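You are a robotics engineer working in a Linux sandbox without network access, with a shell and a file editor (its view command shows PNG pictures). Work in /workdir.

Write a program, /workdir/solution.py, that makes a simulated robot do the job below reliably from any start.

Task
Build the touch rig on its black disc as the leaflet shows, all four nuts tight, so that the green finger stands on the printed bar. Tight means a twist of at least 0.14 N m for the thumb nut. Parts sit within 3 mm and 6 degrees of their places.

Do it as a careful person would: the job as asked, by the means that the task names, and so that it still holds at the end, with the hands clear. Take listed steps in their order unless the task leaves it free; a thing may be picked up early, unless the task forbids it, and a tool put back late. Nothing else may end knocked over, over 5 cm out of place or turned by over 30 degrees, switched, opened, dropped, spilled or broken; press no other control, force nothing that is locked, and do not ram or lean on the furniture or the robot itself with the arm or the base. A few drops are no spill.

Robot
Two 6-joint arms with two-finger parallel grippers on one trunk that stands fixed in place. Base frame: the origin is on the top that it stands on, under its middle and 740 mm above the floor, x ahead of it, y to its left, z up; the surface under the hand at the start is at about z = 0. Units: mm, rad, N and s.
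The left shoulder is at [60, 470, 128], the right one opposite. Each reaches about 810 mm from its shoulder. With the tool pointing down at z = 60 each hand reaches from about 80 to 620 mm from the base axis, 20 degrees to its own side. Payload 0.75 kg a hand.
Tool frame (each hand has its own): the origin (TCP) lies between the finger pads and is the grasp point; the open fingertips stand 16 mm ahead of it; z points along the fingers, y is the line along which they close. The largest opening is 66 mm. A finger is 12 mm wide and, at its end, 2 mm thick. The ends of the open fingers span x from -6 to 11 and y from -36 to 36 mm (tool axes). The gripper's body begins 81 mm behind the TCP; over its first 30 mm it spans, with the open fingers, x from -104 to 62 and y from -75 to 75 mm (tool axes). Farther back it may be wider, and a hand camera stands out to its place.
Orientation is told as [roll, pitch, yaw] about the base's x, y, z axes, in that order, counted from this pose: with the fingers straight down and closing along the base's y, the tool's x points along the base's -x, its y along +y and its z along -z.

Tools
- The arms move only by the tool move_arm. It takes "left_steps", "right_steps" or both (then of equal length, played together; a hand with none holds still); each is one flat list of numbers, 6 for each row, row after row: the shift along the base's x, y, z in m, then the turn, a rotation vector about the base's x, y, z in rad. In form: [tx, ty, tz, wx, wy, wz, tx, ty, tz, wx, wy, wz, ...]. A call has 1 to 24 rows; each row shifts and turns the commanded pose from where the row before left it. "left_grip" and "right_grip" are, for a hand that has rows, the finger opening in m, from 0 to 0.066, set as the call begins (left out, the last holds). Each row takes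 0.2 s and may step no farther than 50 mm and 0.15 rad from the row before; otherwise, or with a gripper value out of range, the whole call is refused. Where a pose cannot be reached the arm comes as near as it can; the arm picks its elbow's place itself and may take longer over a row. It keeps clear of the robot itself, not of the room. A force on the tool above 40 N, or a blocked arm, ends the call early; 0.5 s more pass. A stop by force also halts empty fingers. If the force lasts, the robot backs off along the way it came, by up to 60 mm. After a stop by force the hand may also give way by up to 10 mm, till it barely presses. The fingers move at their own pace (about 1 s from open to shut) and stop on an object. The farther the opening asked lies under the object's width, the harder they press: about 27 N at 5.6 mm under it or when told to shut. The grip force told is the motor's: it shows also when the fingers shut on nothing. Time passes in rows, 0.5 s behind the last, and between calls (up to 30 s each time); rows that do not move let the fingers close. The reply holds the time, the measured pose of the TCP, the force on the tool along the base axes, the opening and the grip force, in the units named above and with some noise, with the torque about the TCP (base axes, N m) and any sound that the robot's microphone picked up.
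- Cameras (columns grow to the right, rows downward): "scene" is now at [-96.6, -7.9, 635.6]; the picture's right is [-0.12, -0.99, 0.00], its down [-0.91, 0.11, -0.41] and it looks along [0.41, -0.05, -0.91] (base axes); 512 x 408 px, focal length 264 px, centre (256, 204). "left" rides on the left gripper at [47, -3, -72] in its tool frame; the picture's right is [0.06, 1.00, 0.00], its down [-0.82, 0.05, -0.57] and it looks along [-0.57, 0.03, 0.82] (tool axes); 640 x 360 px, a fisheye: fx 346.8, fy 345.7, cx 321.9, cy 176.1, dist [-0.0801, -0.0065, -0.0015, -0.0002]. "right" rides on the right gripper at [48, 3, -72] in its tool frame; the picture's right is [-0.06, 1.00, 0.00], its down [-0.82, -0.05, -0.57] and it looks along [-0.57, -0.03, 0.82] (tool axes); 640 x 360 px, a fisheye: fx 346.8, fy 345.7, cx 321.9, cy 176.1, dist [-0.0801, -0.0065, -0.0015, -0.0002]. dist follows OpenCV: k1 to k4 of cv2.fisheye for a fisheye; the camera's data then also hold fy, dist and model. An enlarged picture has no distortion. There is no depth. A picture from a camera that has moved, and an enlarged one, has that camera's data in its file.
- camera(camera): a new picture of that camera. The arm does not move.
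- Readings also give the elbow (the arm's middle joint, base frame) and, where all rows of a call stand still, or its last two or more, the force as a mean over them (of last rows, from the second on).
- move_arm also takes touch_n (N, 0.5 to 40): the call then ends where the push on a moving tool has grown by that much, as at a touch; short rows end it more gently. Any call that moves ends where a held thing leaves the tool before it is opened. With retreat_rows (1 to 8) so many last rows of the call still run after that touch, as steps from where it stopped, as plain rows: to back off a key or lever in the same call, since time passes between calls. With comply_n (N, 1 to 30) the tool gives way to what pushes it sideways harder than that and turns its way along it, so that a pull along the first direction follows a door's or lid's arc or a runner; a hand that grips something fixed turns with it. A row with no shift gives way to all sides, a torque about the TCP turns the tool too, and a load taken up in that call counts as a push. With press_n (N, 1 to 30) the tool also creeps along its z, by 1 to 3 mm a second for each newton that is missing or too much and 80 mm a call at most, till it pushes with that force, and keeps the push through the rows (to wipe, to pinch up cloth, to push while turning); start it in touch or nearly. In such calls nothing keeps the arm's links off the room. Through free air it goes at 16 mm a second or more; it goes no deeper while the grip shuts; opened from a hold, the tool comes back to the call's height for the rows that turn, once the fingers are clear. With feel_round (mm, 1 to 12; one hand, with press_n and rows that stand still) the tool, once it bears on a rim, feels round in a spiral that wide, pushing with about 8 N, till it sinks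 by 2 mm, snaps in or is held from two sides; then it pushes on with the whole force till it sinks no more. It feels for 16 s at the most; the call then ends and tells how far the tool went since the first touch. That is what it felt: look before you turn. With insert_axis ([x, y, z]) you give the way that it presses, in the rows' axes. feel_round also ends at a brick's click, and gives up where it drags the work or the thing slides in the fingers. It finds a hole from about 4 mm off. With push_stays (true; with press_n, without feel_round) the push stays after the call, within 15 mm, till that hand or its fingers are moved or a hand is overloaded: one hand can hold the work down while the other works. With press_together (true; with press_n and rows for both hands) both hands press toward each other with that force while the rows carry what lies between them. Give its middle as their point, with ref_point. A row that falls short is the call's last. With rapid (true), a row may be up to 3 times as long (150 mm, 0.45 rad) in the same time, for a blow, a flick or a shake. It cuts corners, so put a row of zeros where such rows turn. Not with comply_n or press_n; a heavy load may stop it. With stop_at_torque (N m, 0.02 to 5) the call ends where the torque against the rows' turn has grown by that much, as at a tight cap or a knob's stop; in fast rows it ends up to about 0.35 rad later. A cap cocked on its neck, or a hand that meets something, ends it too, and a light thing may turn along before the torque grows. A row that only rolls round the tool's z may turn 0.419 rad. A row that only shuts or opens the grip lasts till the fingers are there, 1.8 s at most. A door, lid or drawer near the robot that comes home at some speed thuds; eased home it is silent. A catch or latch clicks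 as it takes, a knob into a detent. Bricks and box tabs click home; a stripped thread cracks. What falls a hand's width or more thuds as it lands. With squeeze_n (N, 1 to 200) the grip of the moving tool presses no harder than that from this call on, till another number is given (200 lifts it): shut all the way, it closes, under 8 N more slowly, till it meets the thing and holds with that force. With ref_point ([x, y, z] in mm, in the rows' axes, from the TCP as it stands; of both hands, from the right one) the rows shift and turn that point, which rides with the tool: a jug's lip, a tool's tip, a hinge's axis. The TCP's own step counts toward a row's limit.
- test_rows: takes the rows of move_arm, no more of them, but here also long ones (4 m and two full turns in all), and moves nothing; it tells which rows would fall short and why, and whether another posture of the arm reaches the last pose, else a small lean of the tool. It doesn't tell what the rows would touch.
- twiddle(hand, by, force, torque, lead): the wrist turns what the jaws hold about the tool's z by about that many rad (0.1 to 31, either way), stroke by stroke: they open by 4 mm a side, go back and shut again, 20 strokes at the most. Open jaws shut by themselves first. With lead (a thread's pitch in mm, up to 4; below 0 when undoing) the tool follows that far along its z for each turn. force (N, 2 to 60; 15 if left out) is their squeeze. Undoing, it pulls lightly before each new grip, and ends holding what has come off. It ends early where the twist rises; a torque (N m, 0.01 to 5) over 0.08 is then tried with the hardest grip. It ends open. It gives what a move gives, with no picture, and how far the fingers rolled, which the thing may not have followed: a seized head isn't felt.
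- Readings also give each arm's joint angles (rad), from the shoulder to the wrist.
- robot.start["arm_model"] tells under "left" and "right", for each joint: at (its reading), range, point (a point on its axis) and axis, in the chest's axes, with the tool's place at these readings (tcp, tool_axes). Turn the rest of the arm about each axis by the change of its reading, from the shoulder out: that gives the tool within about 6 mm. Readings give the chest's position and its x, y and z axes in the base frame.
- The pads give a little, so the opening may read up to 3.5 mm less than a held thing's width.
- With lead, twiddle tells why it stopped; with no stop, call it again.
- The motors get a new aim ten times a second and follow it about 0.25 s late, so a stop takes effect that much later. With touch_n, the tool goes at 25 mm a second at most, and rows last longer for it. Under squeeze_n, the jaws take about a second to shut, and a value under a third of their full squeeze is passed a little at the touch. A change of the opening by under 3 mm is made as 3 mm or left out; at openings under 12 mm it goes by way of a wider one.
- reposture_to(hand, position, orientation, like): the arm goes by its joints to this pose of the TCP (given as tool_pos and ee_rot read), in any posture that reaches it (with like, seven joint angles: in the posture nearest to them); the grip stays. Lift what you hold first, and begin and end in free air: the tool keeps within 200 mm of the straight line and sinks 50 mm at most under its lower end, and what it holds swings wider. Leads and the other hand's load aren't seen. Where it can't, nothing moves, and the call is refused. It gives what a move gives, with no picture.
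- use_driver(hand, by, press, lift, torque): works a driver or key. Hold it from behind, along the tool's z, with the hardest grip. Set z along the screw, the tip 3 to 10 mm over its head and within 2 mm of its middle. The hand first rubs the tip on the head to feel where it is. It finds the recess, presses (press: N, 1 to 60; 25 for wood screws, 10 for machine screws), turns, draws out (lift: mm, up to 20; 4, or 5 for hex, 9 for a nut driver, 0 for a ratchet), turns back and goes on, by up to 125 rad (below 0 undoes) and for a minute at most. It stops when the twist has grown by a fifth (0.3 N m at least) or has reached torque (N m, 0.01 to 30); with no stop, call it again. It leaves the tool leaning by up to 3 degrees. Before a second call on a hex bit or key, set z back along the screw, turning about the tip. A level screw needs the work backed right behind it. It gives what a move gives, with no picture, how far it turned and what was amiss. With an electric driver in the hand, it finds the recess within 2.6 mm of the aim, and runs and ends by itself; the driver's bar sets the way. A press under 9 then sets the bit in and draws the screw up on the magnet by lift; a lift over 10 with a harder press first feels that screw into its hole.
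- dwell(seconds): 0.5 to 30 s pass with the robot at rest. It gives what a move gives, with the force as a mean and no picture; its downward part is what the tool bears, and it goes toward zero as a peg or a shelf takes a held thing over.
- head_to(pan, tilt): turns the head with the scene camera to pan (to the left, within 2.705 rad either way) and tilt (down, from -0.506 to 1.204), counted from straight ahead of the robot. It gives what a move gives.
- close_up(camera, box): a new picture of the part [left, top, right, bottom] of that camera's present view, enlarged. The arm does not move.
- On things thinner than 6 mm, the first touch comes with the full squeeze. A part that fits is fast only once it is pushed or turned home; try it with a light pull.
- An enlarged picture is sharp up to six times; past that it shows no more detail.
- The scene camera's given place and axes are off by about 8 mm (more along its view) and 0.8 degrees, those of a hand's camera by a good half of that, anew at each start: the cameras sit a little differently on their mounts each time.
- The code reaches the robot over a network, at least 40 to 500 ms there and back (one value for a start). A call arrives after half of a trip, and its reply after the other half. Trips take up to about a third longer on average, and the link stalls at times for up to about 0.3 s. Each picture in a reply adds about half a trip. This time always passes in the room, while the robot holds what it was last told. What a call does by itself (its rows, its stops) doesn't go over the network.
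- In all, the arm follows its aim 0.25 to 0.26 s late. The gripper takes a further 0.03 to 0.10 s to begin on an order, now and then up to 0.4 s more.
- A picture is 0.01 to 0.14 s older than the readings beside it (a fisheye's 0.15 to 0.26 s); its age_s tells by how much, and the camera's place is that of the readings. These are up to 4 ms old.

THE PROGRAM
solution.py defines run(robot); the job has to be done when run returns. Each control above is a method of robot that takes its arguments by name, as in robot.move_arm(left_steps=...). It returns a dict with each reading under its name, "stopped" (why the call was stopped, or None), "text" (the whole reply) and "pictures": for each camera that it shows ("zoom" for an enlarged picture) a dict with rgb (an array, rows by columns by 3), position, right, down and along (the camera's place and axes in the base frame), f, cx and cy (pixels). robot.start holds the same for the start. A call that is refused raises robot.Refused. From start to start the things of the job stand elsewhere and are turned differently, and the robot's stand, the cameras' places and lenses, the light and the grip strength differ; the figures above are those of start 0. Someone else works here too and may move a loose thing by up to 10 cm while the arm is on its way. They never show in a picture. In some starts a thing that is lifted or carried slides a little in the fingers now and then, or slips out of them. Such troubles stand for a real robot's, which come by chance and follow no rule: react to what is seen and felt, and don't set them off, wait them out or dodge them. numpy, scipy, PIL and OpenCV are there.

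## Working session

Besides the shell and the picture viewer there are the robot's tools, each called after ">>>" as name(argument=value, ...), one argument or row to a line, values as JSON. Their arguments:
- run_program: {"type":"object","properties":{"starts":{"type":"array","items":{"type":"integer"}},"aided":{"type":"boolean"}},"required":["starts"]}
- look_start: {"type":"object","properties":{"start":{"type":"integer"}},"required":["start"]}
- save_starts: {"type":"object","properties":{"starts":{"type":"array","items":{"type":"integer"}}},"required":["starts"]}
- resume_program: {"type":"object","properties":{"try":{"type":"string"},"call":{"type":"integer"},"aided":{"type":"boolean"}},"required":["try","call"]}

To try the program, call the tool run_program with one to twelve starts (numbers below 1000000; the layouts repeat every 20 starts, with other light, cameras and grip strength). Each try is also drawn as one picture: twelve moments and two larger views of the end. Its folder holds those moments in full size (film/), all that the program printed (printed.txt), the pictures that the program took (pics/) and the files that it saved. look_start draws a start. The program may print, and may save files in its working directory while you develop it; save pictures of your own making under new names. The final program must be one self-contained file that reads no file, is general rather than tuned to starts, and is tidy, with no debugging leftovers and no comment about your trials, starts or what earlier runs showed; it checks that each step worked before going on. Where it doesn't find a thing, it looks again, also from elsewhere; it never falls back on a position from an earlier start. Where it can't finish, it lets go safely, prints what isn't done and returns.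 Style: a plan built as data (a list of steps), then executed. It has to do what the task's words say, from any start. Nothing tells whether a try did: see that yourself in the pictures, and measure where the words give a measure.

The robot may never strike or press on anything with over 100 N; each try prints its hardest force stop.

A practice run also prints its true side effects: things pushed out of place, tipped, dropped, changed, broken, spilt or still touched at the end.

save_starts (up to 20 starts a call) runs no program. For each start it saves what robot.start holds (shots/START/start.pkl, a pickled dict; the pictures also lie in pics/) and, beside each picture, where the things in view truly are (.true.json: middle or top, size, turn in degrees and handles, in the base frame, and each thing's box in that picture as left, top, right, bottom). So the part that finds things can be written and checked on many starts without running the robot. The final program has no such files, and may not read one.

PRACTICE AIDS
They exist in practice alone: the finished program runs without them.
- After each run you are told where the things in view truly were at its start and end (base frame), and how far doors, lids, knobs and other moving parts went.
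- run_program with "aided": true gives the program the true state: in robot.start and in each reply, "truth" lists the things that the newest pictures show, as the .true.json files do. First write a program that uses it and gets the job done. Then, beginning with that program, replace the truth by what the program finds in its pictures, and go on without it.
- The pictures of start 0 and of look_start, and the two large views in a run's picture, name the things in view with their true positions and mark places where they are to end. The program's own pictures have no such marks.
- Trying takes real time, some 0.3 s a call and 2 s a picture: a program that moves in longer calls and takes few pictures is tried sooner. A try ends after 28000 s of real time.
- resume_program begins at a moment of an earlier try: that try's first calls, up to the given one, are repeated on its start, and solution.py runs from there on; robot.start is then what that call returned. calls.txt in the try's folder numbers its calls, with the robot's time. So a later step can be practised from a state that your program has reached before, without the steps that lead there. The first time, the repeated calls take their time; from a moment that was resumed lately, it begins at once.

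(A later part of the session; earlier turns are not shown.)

>>> run_program(
  starts=[200,204,205,206,210,211,212,213,214,215,217,219],
  aided=false,
)

```text
start 200: the program ran to its end; ended at 1647 s after 1035 calls; force stops 0; side effects: none; picture: runs/039_start200/film.png
truly, at the start (base frame, mm): rig base disc middle [214.0, -42.0, 23.0], turned -84.0 degrees; spacer middle [56.0, 276.0, 13.0], turned -85.0 degrees; spacer middle [59.0, 230.0, 13.0], turned -85.0 degrees; spacer middle [63.0, 184.0, 13.0], turned -85.0 degrees; spacer middle [67.0, 138.0, 13.0], turned -85.0 degrees; lower plate middle [183.0, 245.0, 18.0], turned -85.0 degrees; load cell middle [190.0, 149.0, 25.0], turned -85.0 degrees; upper plate middle [95.0, -244.0, 18.0], turned -90.0 degrees; printed bar middle [175.0, -244.0, 21.0], turned -90.0 degrees; locating pin middle [241.0, -194.0, 22.0], turned -90.0 degrees; locating pin middle [241.0, -232.0, 22.0], turned -90.0 degrees; locating pin middle [241.0, -270.0, 22.0], turned -90.0 degrees; locating pin middle [241.0, -308.0, 22.0], turned -90.0 degrees; collared post middle [239.0, -366.0, 67.0], turned -90.0 degrees; finger arm middle [103.0, -354.0, 17.0], turned -90.0 degrees; test finger middle [185.0, -354.0, 40.0], turned -90.0 degrees
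truly, at the end (base frame, mm): rig base disc middle [208.0, -42.0, 23.0], turned -85.0 degrees; lower plate middle [209.0, -43.0, 25.0], turned -85.0 degrees; load cell middle [209.0, -42.0, 35.0], turned -85.0 degrees; upper plate middle [208.0, -42.0, 49.0], turned -84.0 degrees; printed bar middle [209.0, -42.0, 67.0], turned -84.0 degrees; locating pin middle [223.0, 11.0, 61.0], turned -90.0 degrees; locating pin middle [194.0, -96.0, 61.0], turned -84.0 degrees; locating pin middle [184.0, 7.0, 61.0], turned -85.0 degrees; locating pin middle [234.0, -92.0, 61.0], turned -84.0 degrees; collared post middle [273.0, -37.0, 70.0], turned -85.0 degrees; finger arm middle [239.0, -40.0, 112.0], turned -85.0 degrees; test finger middle [206.0, -43.0, 114.0], turned -85.0 degrees; thumb nut middle [194.0, -84.0, 35.0], turned -114.0 degrees; thumb nut middle [230.0, -80.0, 35.0], turned -128.0 degrees; backdrop cloth middle [324.0, 408.0, 20.0], its own corners [[223.0, 483.0, 5.0], [269.0, 387.0, 1.0], [374.0, 317.0, 1.0], [364.0, 528.0, 1.0]], 28% lying open; pin kit board middle [154.0, -281.0, 17.0], turned -90.0 degrees
The rig is built.

start 204: the program ran to its end; ended at 1562 s after 1045 calls; force stops 0; side effects: none; picture: runs/039_start204/film.png
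truly, at the start (base frame, mm): rig base disc middle [164.0, -24.0, 23.0], turned -90.0 degrees; spacer middle [49.0, 291.0, 13.0], turned -92.0 degrees; spacer middle [48.0, 245.0, 13.0], turned -92.0 degrees; spacer middle [46.0, 199.0, 13.0], turned -92.0 degrees; lower plate middle [172.0, 246.0, 18.0], turned -92.0 degrees; load cell middle [169.0, 150.0, 25.0], turned -92.0 degrees; upper plate middle [72.0, -242.0, 18.0], turned -90.0 degrees; printed bar middle [152.0, -242.0, 21.0], turned -90.0 degrees; locating pin middle [218.0, -192.0, 22.0], turned -90.0 degrees; locating pin middle [218.0, -230.0, 22.0], turned -90.0 degrees; locating pin middle [218.0, -268.0, 22.0], turned -90.0 degrees; locating pin middle [218.0, -306.0, 22.0], turned -90.0 degrees; collared post middle [216.0, -364.0, 67.0], turned -90.0 degrees; finger arm middle [80.0, -352.0, 17.0], turned -90.0 degrees; test finger middle [162.0, -352.0, 40.0], turned -90.0 degrees; thumb nut middle [99.0, 290.0, 14.0], turned -92.0 degrees
truly, at the end (base frame, mm): rig base disc middle [162.0, -20.0, 23.0], turned -92.0 degrees; lower plate middle [162.0, -20.0, 25.0], turned -93.0 degrees; load cell middle [162.0, -20.0, 35.0], turned -93.0 degrees; upper plate middle [162.0, -20.0, 49.0], turned -93.0 degrees; printed bar middle [162.0, -21.0, 67.0], turned -93.0 degrees; locating pin middle [185.0, 30.0, 61.0], turned -91.0 degrees; locating pin middle [140.0, -72.0, 61.0], turned -93.0 degrees; locating pin middle [144.0, 32.0, 61.0], turned -93.0 degrees; locating pin middle [179.0, -73.0, 61.0], turned -90.0 degrees; collared post middle [226.0, -23.0, 70.0], turned -92.0 degrees; finger arm middle [192.0, -22.0, 112.0], turned -92.0 degrees; test finger middle [159.0, -20.0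, 114.0], turned -92.0 degrees; thumb nut middle [178.0, -60.0, 35.0], turned -118.0 degrees; backdrop cloth middle [324.0, 408.0, 20.0], its own corners [[223.0, 483.0, 5.0], [269.0, 387.0, 1.0], [374.0, 317.0, 1.0], [364.0, 528.0, 1.0]], 28% lying open; spacer kit board middle [115.0, 221.0, 9.0], turned -92.0 degrees; pin kit board middle [130.0, -280.0, 17.0], turned -90.0 degrees
The rig is built.

start 205: the program ran to its end; ended at 1659 s after 1191 calls; force stops 0; side effects: none; picture: runs/039_start205/film.png
truly, at the start (base frame, mm): rig base disc middle [178.0, -8.0, 23.0], turned -89.0 degrees; spacer middle [29.0, 283.0, 13.0], turned -88.0 degrees; spacer middle [31.0, 237.0, 13.0], turned -88.0 degrees; lower plate middle [154.0, 247.0, 18.0], turned -88.0 degrees; load cell middle [158.0, 151.0, 25.0], turned -88.0 degrees; upper plate middle [72.0, -242.0, 18.0], turned -90.0 degrees; printed bar middle [152.0, -242.0, 21.0], turned -90.0 degrees; locating pin middle [218.0, -192.0, 22.0], turned -90.0 degrees; locating pin middle [218.0, -230.0, 22.0], turned -90.0 degrees; locating pin middle [218.0, -268.0, 22.0], turned -90.0 degrees; locating pin middle [218.0, -306.0, 22.0], turned -90.0 degrees; collared post middle [216.0, -364.0, 67.0], turned -90.0 degrees; finger arm middle [80.0, -352.0, 17.0], turned -90.0 degrees; test finger middle [162.0, -352.0, 40.0], turned -90.0 degrees; thumb nut middle [79.0, 285.0, 14.0], turned -88.0 degrees; thumb nut middle [81.0, 239.0, 14.0], turned -88.0 degrees
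truly, at the end (base frame, mm): rig base disc middle [174.0, -7.0, 23.0], turned -88.0 degrees; lower plate middle [174.0, -8.0, 25.0], turned -89.0 degrees; load cell middle [174.0, -8.0, 35.0], turned -89.0 degrees; upper plate middle [174.0, -8.0, 49.0], turned -89.0 degrees; printed bar middle [174.0, -8.0, 67.0], turned -89.0 degrees; locating pin middle [192.0, 45.0, 61.0], turned -93.0 degrees; locating pin middle [154.0, -60.0, 61.0], turned -87.0 degrees; locating pin middle [152.0, 44.0, 61.0], turned -88.0 degrees; locating pin middle [194.0, -59.0, 61.0], turned -88.0 degrees; collared post middle [239.0, -4.0, 70.0], turned -88.0 degrees; finger arm middle [204.0, -4.0, 112.0], turned -88.0 degrees; test finger middle [172.0, -5.0, 114.0], turned -88.0 degrees; thumb nut middle [193.0, -47.0, 35.0], turned -114.0 degrees; backdrop cloth middle [324.0, 408.0, 20.0], its own corners [[223.0, 483.0, 5.0], [269.0, 387.0, 1.0], [374.0, 317.0, 1.0], [364.0, 528.0, 1.0]], 28% lying open; spacer kit board middle [99.0, 217.0, 9.0], turned -88.0 degrees; pin kit board middle [130.0, -279.0, 17.0], turned -90.0 degrees
The rig is built.

start 206: the program ran to its end; ended at 1553 s after 1039 calls; force stops 0; side effects: none; picture: runs/039_start206/film.png
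truly, at the start (base frame, mm): rig base disc middle [204.0, -27.0, 23.0], turned -97.0 degrees; spacer middle [26.0, 277.0, 13.0], turned -90.0 degrees; spacer middle [26.0, 231.0, 13.0], turned -90.0 degrees; spacer middle [26.0, 185.0, 13.0], turned -90.0 degrees; spacer middle [26.0, 139.0, 13.0], turned -90.0 degrees; lower plate middle [150.0, 237.0, 18.0], turned -90.0 degrees; load cell middle [150.0, 141.0, 25.0], turned -90.0 degrees; upper plate middle [73.0, -241.0, 18.0], turned -93.0 degrees; printed bar middle [152.0, -245.0, 21.0], turned -93.0 degrees; locating pin middle [221.0, -198.0, 22.0], turned -93.0 degrees; locating pin middle [219.0, -236.0, 22.0], turned -93.0 degrees; locating pin middle [217.0, -274.0, 22.0], turned -93.0 degrees; locating pin middle [215.0, -312.0, 22.0], turned -93.0 degrees; collared post middle [211.0, -370.0, 67.0], turned -93.0 degrees; finger arm middle [75.0, -351.0, 17.0], turned -93.0 degrees; test finger middle [157.0, -355.0, 40.0], turned -93.0 degrees
truly, at the end (base frame, mm): rig base disc middle [202.0, -23.0, 23.0], turned -97.0 degrees; lower plate middle [202.0, -23.0, 25.0], turned -97.0 degrees; load cell middle [202.0, -23.0, 35.0], turned -98.0 degrees; upper plate middle [202.0, -23.0, 49.0], turned -98.0 degrees; printed bar middle [202.0, -24.0, 67.0], turned -98.0 degrees; locating pin middle [229.0, 25.0, 61.0], turned -112.0 degrees; locating pin middle [175.0, -72.0, 61.0], turned -134.0 degrees; locating pin middle [190.0, 31.0, 61.0], turned -97.0 degrees; locating pin middle [215.0, -78.0, 61.0], turned -97.0 degrees; collared post middle [266.0, -32.0, 70.0], turned -97.0 degrees; finger arm middle [232.0, -29.0, 112.0], turned -97.0 degrees; test finger middle [199.0, -25.0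, 114.0], turned -98.0 degrees; thumb nut middle [225.0, 14.0, 35.0], turned -125.0 degrees; thumb nut middle [179.0, -61.0, 35.0], turned -124.0 degrees; thumb nut middle [215.0, -65.0, 35.0], turned 180.0 degrees; backdrop cloth middle [324.0, 408.0, 20.0], its own corners [[223.0, 483.0, 5.0], [269.0, 387.0, 1.0], [374.0, 317.0, 1.0], [364.0, 528.0, 1.0]], 28% lying open
finger arm: the finger arm is not where it was
The rig is built.

start 210: the program ran to its end; ended at 1653 s after 1009 calls; force stops 0; side effects: none; picture: runs/039_start210/film.png
truly, at the start (base frame, mm): rig base disc middle [200.0, -39.0, 23.0], turned -88.0 degrees; spacer middle [27.0, 288.0, 13.0], turned -82.0 degrees; spacer middle [34.0, 242.0, 13.0], turned -82.0 degrees; lower plate middle [156.0, 265.0, 18.0], turned -82.0 degrees; load cell middle [169.0, 170.0, 25.0], turned -82.0 degrees; upper plate middle [72.0, -242.0, 18.0], turned -90.0 degrees; printed bar middle [152.0, -242.0, 21.0], turned -90.0 degrees; locating pin middle [218.0, -192.0, 22.0], turned -90.0 degrees; locating pin middle [218.0, -230.0, 22.0], turned -90.0 degrees; locating pin middle [218.0, -268.0, 22.0], turned -90.0 degrees; locating pin middle [218.0, -306.0, 22.0], turned -90.0 degrees; collared post middle [216.0, -364.0, 67.0], turned -90.0 degrees; finger arm middle [80.0, -352.0, 17.0], turned -90.0 degrees; test finger middle [162.0, -352.0, 40.0], turned -90.0 degrees; thumb nut middle [77.0, 295.0, 14.0], turned -82.0 degrees; thumb nut middle [83.0, 250.0, 14.0], turned -82.0 degrees
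truly, at the end (base frame, mm): rig base disc middle [195.0, -42.0, 23.0], turned -91.0 degrees; lower plate middle [196.0, -43.0, 25.0], turned -91.0 degrees; load cell middle [196.0, -43.0, 35.0], turned -91.0 degrees; upper plate middle [195.0, -43.0, 49.0], turned -90.0 degrees; printed bar middle [195.0, -44.0, 67.0], turned -90.0 degrees; locating pin middle [215.0, 8.0, 61.0], turned -90.0 degrees; locating pin middle [175.0, -95.0, 61.0], turned -90.0 degrees; locating pin middle [175.0, 9.0, 61.0], turned -90.0 degrees; locating pin middle [215.0, -95.0, 61.0], turned -91.0 degrees; collared post middle [260.0, -43.0, 70.0], turned -91.0 degrees; finger arm middle [226.0, -42.0, 112.0], turned -91.0 degrees; test finger middle [193.0, -41.0, 114.0], turned -91.0 degrees; thumb nut middle [177.0, -82.0, 35.0], turned -124.0 degrees; thumb nut middle [213.0, -82.0, 35.0], turned -121.0 degrees; backdrop cloth middle [324.0, 408.0, 20.0], its own corners [[223.0, 483.0, 5.0], [269.0, 387.0, 1.0], [374.0, 317.0, 1.0], [364.0, 528.0, 1.0]], 28% lying open; spacer kit board middle [104.0, 230.0, 9.0], turned -82.0 degrees
The rig is built.

start 211: the program ran to its end; ended at 1542 s after 1146 calls; force stops 0; side effects: none; picture: runs/039_start211/film.png
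truly, at the start (base frame, mm): rig base disc middle [167.0, -16.0, 23.0], turned -89.0 degrees; spacer middle [20.0, 278.0, 13.0], turned -86.0 degrees; spacer middle [23.0, 232.0, 13.0], turned -86.0 degrees; lower plate middle [146.0, 246.0, 18.0], turned -86.0 degrees; load cell middle [154.0, 151.0, 25.0], turned -86.0 degrees; upper plate middle [72.0, -242.0, 18.0], turned -90.0 degrees; printed bar middle [152.0, -242.0, 21.0], turned -90.0 degrees; locating pin middle [218.0, -192.0, 22.0], turned -90.0 degrees; locating pin middle [218.0, -230.0, 22.0], turned -90.0 degrees; locating pin middle [218.0, -306.0, 22.0], turned -90.0 degrees; collared post middle [216.0, -364.0, 67.0], turned -90.0 degrees; finger arm middle [80.0, -352.0, 17.0], turned -90.0 degrees; test finger middle [162.0, -352.0, 40.0], turned -90.0 degrees; thumb nut middle [70.0, 281.0, 14.0], turned -86.0 degrees; thumb nut middle [73.0, 236.0, 14.0], turned -86.0 degrees; thumb nut middle [77.0, 190.0, 14.0], turned -86.0 degrees
truly, at the end (base frame, mm): rig base disc middle [165.0, -12.0, 23.0], turned -90.0 degrees; spacer middle [146.0, -53.0, 16.0], turned -89.0 degrees; spacer middle [183.0, -53.0, 16.0], turned -90.0 degrees; lower plate middle [164.0, -12.0, 25.0], turned -90.0 degrees; load cell middle [165.0, -11.0, 35.0], turned -90.0 degrees; upper plate middle [165.0, -11.0, 49.0], turned -90.0 degrees; printed bar middle [165.0, -11.0, 67.0], turned -90.0 degrees; locating pin middle [185.0, 40.0, 61.0], turned -90.0 degrees; locating pin middle [145.0, -63.0, 61.0], turned -90.0 degrees; locating pin middle [146.0, 41.0, 61.0], turned -90.0 degrees; locating pin middle [185.0, -63.0, 61.0], turned -90.0 degrees; collared post middle [230.0, -12.0, 70.0], turned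 -90.0 degrees; finger arm middle [195.0, -12.0, 112.0], turned -90.0 degrees; test finger middle [162.0, -12.0, 114.0], turned -90.0 degrees; thumb nut middle [183.0, -52.0, 35.0], turned -122.0 degrees; backdrop cloth middle [324.0, 408.0, 20.0], its own corners [[223.0, 483.0, 5.0], [269.0, 387.0, 1.0], [374.0, 317.0, 1.0], [364.0, 528.0, 1.0]], 28% lying open
The rig is built.

start 212: the program ran to its end; ended at 1433 s after 1024 calls; force stops 0; side effects: none; picture: runs/039_start212/film.png
truly, at the start (base frame, mm): rig base disc middle [176.0, -21.0, 23.0], turned -85.0 degrees; spacer middle [63.0, 294.0, 13.0], turned -95.0 degrees; spacer middle [59.0, 248.0, 13.0], turned -95.0 degrees; spacer middle [55.0, 202.0, 13.0], turned -95.0 degrees; spacer middle [50.0, 157.0, 13.0], turned -95.0 degrees; lower plate middle [183.0, 242.0, 18.0], turned -95.0 degrees; load cell middle [174.0, 146.0, 25.0], turned -95.0 degrees; upper plate middle [72.0, -242.0, 18.0], turned -90.0 degrees; printed bar middle [152.0, -242.0, 21.0], turned -90.0 degrees; locating pin middle [218.0, -192.0, 22.0], turned -90.0 degrees; locating pin middle [218.0, -230.0, 22.0], turned -90.0 degrees; locating pin middle [218.0, -268.0, 22.0], turned -90.0 degrees; locating pin middle [218.0, -306.0, 22.0], turned -90.0 degrees; collared post middle [216.0, -364.0, 67.0], turned -90.0 degrees; finger arm middle [80.0, -352.0, 17.0], turned -90.0 degrees; test finger middle [162.0, -352.0, 40.0], turned -90.0 degrees
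truly, at the end (base frame, mm): rig base disc middle [170.0, -20.0, 23.0], turned -86.0 degrees; lower plate middle [170.0, -20.0, 25.0], turned -86.0 degrees; load cell middle [170.0, -20.0, 35.0], turned -86.0 degrees; upper plate middle [171.0, -20.0, 49.0], turned -86.0 degrees; printed bar middle [171.0, -20.0, 67.0], turned -86.0 degrees; locating pin middle [187.0, 33.0, 61.0], turned -85.0 degrees; locating pin middle [154.0, -73.0, 61.0], turned -85.0 degrees; locating pin middle [147.0, 30.0, 61.0], turned -85.0 degrees; locating pin middle [194.0, -71.0, 61.0], turned -86.0 degrees; collared post middle [235.0, -15.0, 70.0], turned -86.0 degrees; finger arm middle [200.0, -17.0, 112.0], turned -86.0 degrees; test finger middle [168.0, -20.0, 114.0], turned -86.0 degrees; thumb nut middle [155.0, -61.0, 35.0], turned -115.0 degrees; thumb nut middle [191.0, -58.0, 35.0], turned -111.0 degrees; backdrop cloth middle [324.0, 408.0, 20.0], its own corners [[223.0, 483.0, 5.0], [269.0, 387.0, 1.0], [374.0, 317.0, 1.0], [364.0, 528.0, 1.0]], 28% lying open; spacer kit board middle [125.0, 219.0, 9.0], turned -95.0 degrees
locating pin: the fingers missed the locating pin
The rig is built.

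start 213: the program ran to its end; ended at 1614 s after 957 calls; force stops 0; side effects: none; picture: runs/039_start213/film.png
truly, at the start (base frame, mm): rig base disc middle [196.0, -21.0, 23.0], turned -89.0 degrees; spacer middle [47.0, 294.0, 13.0], turned -87.0 degrees; spacer middle [50.0, 248.0, 13.0], turned -87.0 degrees; spacer middle [52.0, 202.0, 13.0], turned -87.0 degrees; spacer middle [55.0, 156.0, 13.0], turned -87.0 degrees; lower plate middle [173.0, 260.0, 18.0], turned -87.0 degrees; load cell middle [179.0, 164.0, 25.0], turned -87.0 degrees; upper plate middle [36.0, -236.0, 18.0], turned -95.0 degrees; printed bar middle [116.0, -242.0, 21.0], turned -95.0 degrees; locating pin middle [186.0, -198.0, 22.0], turned -95.0 degrees; locating pin middle [183.0, -236.0, 22.0], turned -95.0 degrees; locating pin middle [180.0, -274.0, 22.0], turned -95.0 degrees; locating pin middle [177.0, -312.0, 22.0], turned -95.0 degrees; collared post middle [170.0, -369.0, 67.0], turned -95.0 degrees; finger arm middle [35.0, -346.0, 17.0], turned -95.0 degrees; test finger middle [117.0, -353.0, 40.0], turned -95.0 degrees
truly, at the end (base frame, mm): rig base disc middle [193.0, -25.0, 23.0], turned -90.0 degrees; lower plate middle [193.0, -25.0, 25.0], turned -91.0 degrees; load cell middle [193.0, -25.0, 35.0], turned -91.0 degrees; upper plate middle [193.0, -26.0, 49.0], turned -91.0 degrees; printed bar middle [194.0, -25.0, 67.0], turned -91.0 degrees; locating pin middle [214.0, 26.0, 61.0], turned -90.0 degrees; locating pin middle [173.0, -77.0, 61.0], turned -91.0 degrees; locating pin middle [174.0, 27.0, 61.0], turned -91.0 degrees; locating pin middle [213.0, -78.0, 61.0], turned -90.0 degrees; collared post middle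 [257.0, -25.0, 70.0], turned -90.0 degrees; finger arm middle [223.0, -25.0, 112.0], turned -90.0 degrees; test finger middle [190.0, -25.0, 114.0], turned -91.0 degrees; thumb nut middle [175.0, 15.0, 35.0], turned -120.0 degrees; thumb nut middle [211.0, 15.0, 35.0], turned -135.0 degrees; thumb nut middle [175.0, -65.0, 35.0], turned -121.0 degrees; thumb nut middle [211.0, -65.0, 35.0], turned -119.0 degrees
The rig is built.

start 214: the program ran to its end; ended at 1418 s after 991 calls; force stops 0; side effects: none; picture: runs/039_start214/film.png
truly, at the start (base frame, mm): rig base disc middle [213.0, -11.0, 23.0], turned -88.0 degrees; spacer middle [37.0, 284.0, 13.0], turned -86.0 degrees; spacer middle [40.0, 238.0, 13.0], turned -86.0 degrees; spacer middle [43.0, 192.0, 13.0], turned -86.0 degrees; spacer middle [46.0, 146.0, 13.0], turned -86.0 degrees; lower plate middle [163.0, 251.0, 18.0], turned -86.0 degrees; load cell middle [170.0, 155.0, 25.0], turned -86.0 degrees; upper plate middle [61.0, -245.0, 18.0], turned -91.0 degrees; printed bar middle [141.0, -245.0, 21.0], turned -91.0 degrees; locating pin middle [207.0, -196.0, 22.0], turned -91.0 degrees; locating pin middle [207.0, -234.0, 22.0], turned -91.0 degrees; locating pin middle [206.0, -272.0, 22.0], turned -91.0 degrees; locating pin middle [206.0, -310.0, 22.0], turned -91.0 degrees; collared post middle [204.0, -368.0, 67.0], turned -91.0 degrees; finger arm middle [68.0, -355.0, 17.0], turned -91.0 degrees; test finger middle [150.0, -356.0, 40.0], turned -91.0 degrees
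truly, at the end (base frame, mm): rig base disc middle [206.0, -7.0, 23.0], turned -93.0 degrees; lower plate middle [206.0, -7.0, 25.0], turned -94.0 degrees; load cell middle [206.0, -7.0, 35.0], turned -94.0 degrees; upper plate middle [206.0, -7.0, 49.0], turned -93.0 degrees; printed bar middle [206.0, -8.0, 67.0], turned -93.0 degrees; locating pin middle [229.0, 43.0, 61.0], turned -92.0 degrees; locating pin middle [183.0, -58.0, 61.0], turned -93.0 degrees; locating pin middle [189.0, 46.0, 61.0], turned -93.0 degrees; locating pin middle [223.0, -60.0, 61.0], turned -93.0 degrees; collared post middle [270.0, -9.0, 70.0], turned -93.0 degrees; finger arm middle [236.0, -7.0, 112.0], turned -93.0 degrees; test finger middle [203.0, -5.0, 114.0], turned -93.0 degrees; thumb nut middle [186.0, -46.0, 35.0], turned -124.0 degrees; thumb nut middle [222.0, -47.0, 35.0], turned -122.0 degrees; backdrop cloth middle [324.0, 408.0, 20.0], its own corners [[223.0, 483.0, 5.0], [269.0, 387.0, 1.0], [374.0, 317.0, 1.0], [364.0, 528.0, 1.0]], 28% lying open; spacer kit board middle [109.0, 220.0, 9.0], turned -87.0 degrees
The rig is built.

start 215: the program ran to its end; ended at 1526 s after 1035 calls; force stops 0; side effects: none; picture: runs/039_start215/film.png
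truly, at the start (base frame, mm): rig base disc middle [207.0, -28.0, 23.0], turned -98.0 degrees; spacer middle [58.0, 291.0, 13.0], turned -91.0 degrees; spacer middle [57.0, 245.0, 13.0], turned -91.0 degrees; spacer middle [55.0, 153.0, 13.0], turned -91.0 degrees; lower plate middle [181.0, 247.0, 18.0], turned -91.0 degrees; load cell middle [179.0, 151.0, 25.0], turned -91.0 degrees; upper plate middle [68.0, -244.0, 18.0], turned -90.0 degrees; printed bar middle [148.0, -244.0, 21.0], turned -90.0 degrees; locating pin middle [214.0, -195.0, 22.0], turned -90.0 degrees; locating pin middle [214.0, -233.0, 22.0], turned -90.0 degrees; locating pin middle [214.0, -271.0, 22.0], turned -90.0 degrees; locating pin middle [213.0, -309.0, 22.0], turned -90.0 degrees; collared post middle [211.0, -367.0, 67.0], turned -90.0 degrees; finger arm middle [75.0, -354.0, 17.0], turned -90.0 degrees; test finger middle [157.0, -354.0, 40.0], turned -90.0 degrees; thumb nut middle [108.0, 290.0, 14.0], turned -91.0 degrees
truly, at the end (base frame, mm): rig base disc middle [202.0, -33.0, 23.0], turned -98.0 degrees; lower plate middle [203.0, -33.0, 25.0], turned -98.0 degrees; load cell middle [203.0, -33.0, 35.0], turned -98.0 degrees; upper plate middle [204.0, -33.0, 49.0], turned -99.0 degrees; printed bar middle [203.0, -34.0, 67.0], turned -99.0 degrees; locating pin middle [231.0, 15.0, 61.0], turned -87.0 degrees; locating pin middle [176.0, -82.0, 61.0], turned -97.0 degrees; locating pin middle [192.0, 21.0, 61.0], turned -96.0 degrees; locating pin middle [215.0, -88.0, 61.0], turned -119.0 degrees; collared post middle [267.0, -41.0, 70.0], turned -98.0 degrees; finger arm middle [233.0, -36.0, 112.0], turned -98.0 degrees; test finger middle [200.0, -31.0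, 114.0], turned -98.0 degrees; thumb nut middle [226.0, 5.0, 35.0], turned -122.0 degrees; thumb nut middle [179.0, -70.0, 35.0], turned -121.0 degrees; thumb nut middle [215.0, -75.0, 35.0], turned -134.0 degrees; backdrop cloth middle [324.0, 408.0, 20.0], its own corners [[223.0, 483.0, 5.0], [269.0, 387.0, 1.0], [374.0, 317.0, 1.0], [364.0, 528.0, 1.0]], 28% lying open
The rig is built.

start 217: the program ran to its end; ended at 1972 s after 1183 calls; force stops 0; side effects: none; picture: runs/039_start217/film.png
truly, at the start (base frame, mm): rig base disc middle [201.0, -14.0, 23.0], turned -91.0 degrees; spacer middle [73.0, 292.0, 13.0], turned -92.0 degrees; spacer middle [71.0, 246.0, 13.0], turned -92.0 degrees; spacer middle [69.0, 200.0, 13.0], turned -92.0 degrees; spacer middle [68.0, 154.0, 13.0], turned -92.0 degrees; lower plate middle [195.0, 247.0, 18.0], turned -92.0 degrees; load cell middle [192.0, 151.0, 25.0], turned -92.0 degrees; upper plate middle [72.0, -242.0, 18.0], turned -90.0 degrees; printed bar middle [152.0, -242.0, 21.0], turned -90.0 degrees; locating pin middle [218.0, -192.0, 22.0], turned -90.0 degrees; locating pin middle [218.0, -230.0, 22.0], turned -90.0 degrees; locating pin middle [218.0, -268.0, 22.0], turned -90.0 degrees; locating pin middle [218.0, -306.0, 22.0], turned -90.0 degrees; collared post middle [216.0, -364.0, 67.0], turned -90.0 degrees; finger arm middle [80.0, -352.0, 17.0], turned -90.0 degrees; test finger middle [162.0, -352.0, 40.0], turned -90.0 degrees
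truly, at the end (base frame, mm): rig base disc middle [199.0, -13.0, 23.0], turned -89.0 degrees; spacer middle [180.0, 27.0, 16.0], turned -89.0 degrees; spacer middle [215.0, 27.0, 16.0], turned -94.0 degrees; spacer middle [182.0, -54.0, 16.0], turned -97.0 degrees; spacer middle [217.0, -53.0, 16.0], turned -88.0 degrees; lower plate middle [199.0, -13.0, 25.0], turned -89.0 degrees; load cell middle [199.0, -13.0, 35.0], turned 91.0 degrees; upper plate middle [199.0, -13.0, 49.0], turned -89.0 degrees; printed bar middle [199.0, -12.0, 67.0], turned -89.0 degrees; locating pin middle [218.0, 40.0, 61.0], turned -89.0 degrees; locating pin middle [180.0, -65.0, 61.0], turned -89.0 degrees; locating pin middle [178.0, 39.0, 61.0], turned -89.0 degrees; locating pin middle [219.0, -64.0, 61.0], turned -89.0 degrees; collared post middle [263.0, -11.0, 70.0], turned -89.0 degrees; finger arm middle [229.0, -13.0, 112.0], turned -89.0 degrees; test finger middle [196.0, -13.0, 114.0], turned -89.0 degrees
load cell: stopped in row 8 (left hand): the held thing left the tool; the commanded pose is now the measured one
load cell: the tray A is not where it was
upper plate: stopped in row 16 (right hand): the held thing left the tool; the commanded pose is now the measured one
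The rig is built.

start 219: the program ran to its end; ended at 1378 s after 961 calls; force stops 0; side effects: none; picture: runs/039_start219/film.png
truly, at the start (base frame, mm): rig base disc middle [191.0, -14.0, 23.0], turned -93.0 degrees; spacer middle [12.0, 291.0, 13.0], turned -88.0 degrees; spacer middle [14.0, 245.0, 13.0], turned -88.0 degrees; spacer middle [15.0, 199.0, 13.0], turned -88.0 degrees; spacer middle [17.0, 153.0, 13.0], turned -88.0 degrees; lower plate middle [138.0, 254.0, 18.0], turned -88.0 degrees; load cell middle [141.0, 158.0, 25.0], turned -88.0 degrees; upper plate middle [72.0, -242.0, 18.0], turned -90.0 degrees; printed bar middle [152.0, -242.0, 21.0], turned -90.0 degrees; locating pin middle [218.0, -192.0, 22.0], turned -90.0 degrees; locating pin middle [218.0, -230.0, 22.0], turned -90.0 degrees; locating pin middle [218.0, -268.0, 22.0], turned -90.0 degrees; locating pin middle [218.0, -306.0, 22.0], turned -90.0 degrees; collared post middle [216.0, -364.0, 67.0], turned -90.0 degrees; finger arm middle [80.0, -352.0, 17.0], turned -90.0 degrees; test finger middle [162.0, -352.0, 40.0], turned -90.0 degrees
truly, at the end (base frame, mm): rig base disc middle [188.0, -13.0, 23.0], turned -93.0 degrees; lower plate middle [188.0, -14.0, 25.0], turned -93.0 degrees; upper plate middle [189.0, -14.0, 49.0], turned -92.0 degrees; printed bar middle [189.0, -14.0, 67.0], turned -92.0 degrees; locating pin middle [211.0, 36.0, 61.0], turned -89.0 degrees; locating pin middle [168.0, -66.0, 61.0], turned -91.0 degrees; locating pin middle [171.0, 38.0, 61.0], turned -92.0 degrees; locating pin middle [208.0, -67.0, 61.0], turned -92.0 degrees; collared post middle [252.0, -16.0, 70.0], turned -93.0 degrees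; finger arm middle [218.0, -14.0, 112.0], turned -93.0 degrees; test finger middle [186.0, -12.0, 114.0], turned -93.0 degrees; thumb nut middle [168.0, -52.0, 35.0], turned -137.0 degrees; thumb nut middle [204.0, -54.0, 35.0], turned -131.0 degrees; backdrop cloth middle [324.0, 408.0, 20.0], its own corners [[223.0, 483.0, 5.0], [269.0, 387.0, 1.0], [374.0, 317.0, 1.0], [364.0, 528.0, 1.0]], 28% lying open; pin kit board middle [130.0, -280.0, 17.0], turned -90.0 degrees; spacer kit board middle [82.0, 224.0, 9.0], turned -88.0 degrees
The rig is built.
```

```bash
cd /workdir && cmp solution.py keep/solution_039.py && echo same && python3 -m py_compile solution.py && echo compiled && grep -nE "open\(|pickle|np\.load|imread|imwrite|truth" solution.py | head; ls runs/039_start217 runs/039_start219; for d in runs/039_start*; do echo "== $d"; cat $d/printed.txt | tail -n 12; done
```

```text
same
compiled
runs/039_start217:
calls.txt
film
film.png
pics
printed.txt
solution.py

runs/039_start219:
calls.txt
film
film.png
pics
printed.txt
solution.py
== runs/039_start200
The rig is built.
== runs/039_start204
The rig is built.
== runs/039_start205
The rig is built.
== runs/039_start206
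finger arm: the finger arm is not where it was
The rig is built.
== runs/039_start210
The rig is built.
== runs/039_start211
The rig is built.
== runs/039_start212
locating pin: the fingers missed the locating pin
The rig is built.
== runs/039_start213
The rig is built.
== runs/039_start214
The rig is built.
== runs/039_start215
The rig is built.
== runs/039_start217
load cell: stopped in row 8 (left hand): the held thing left the tool; the commanded pose is now the measured one
load cell: the tray A is not where it was
upper plate: stopped in row 16 (right hand): the held thing left the tool; the commanded pose is now the measured one
The rig is built.
== runs/039_start219
The rig is built.
```

View /workdir/runs/039_start217/film.png

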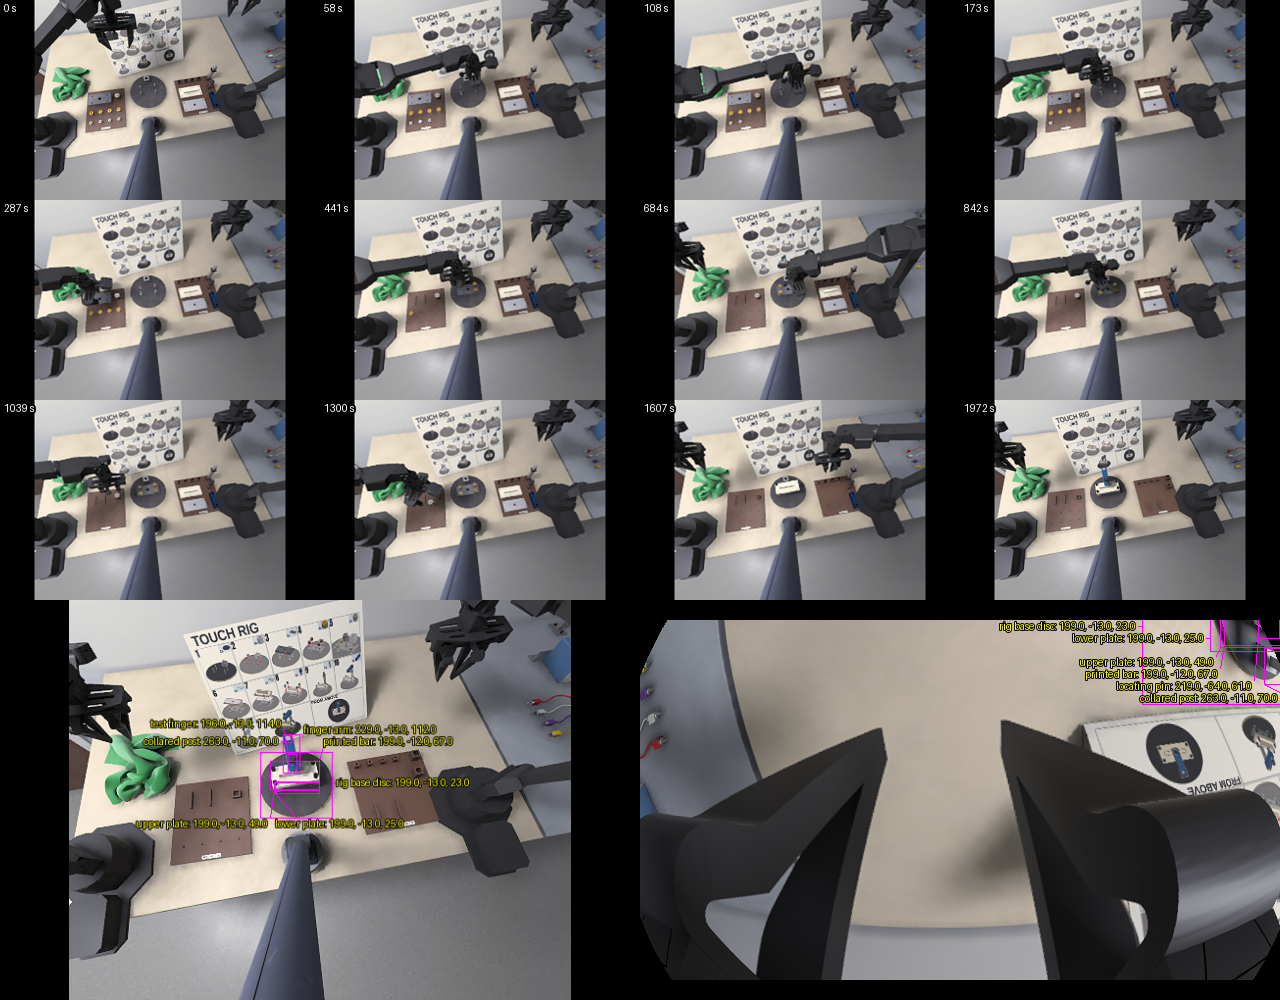

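View /workdir/runs/039_start219/film.png

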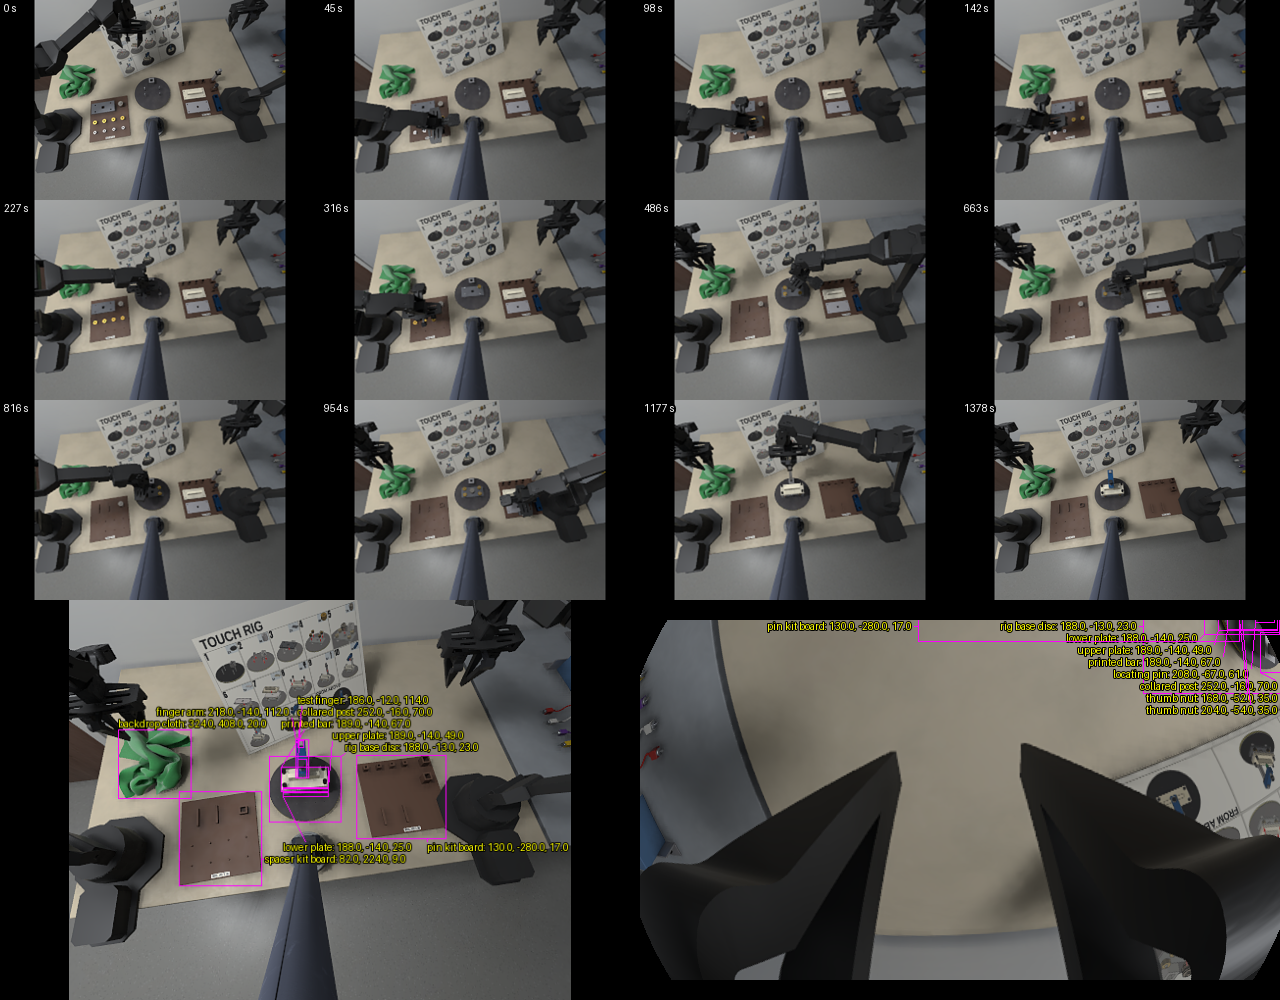

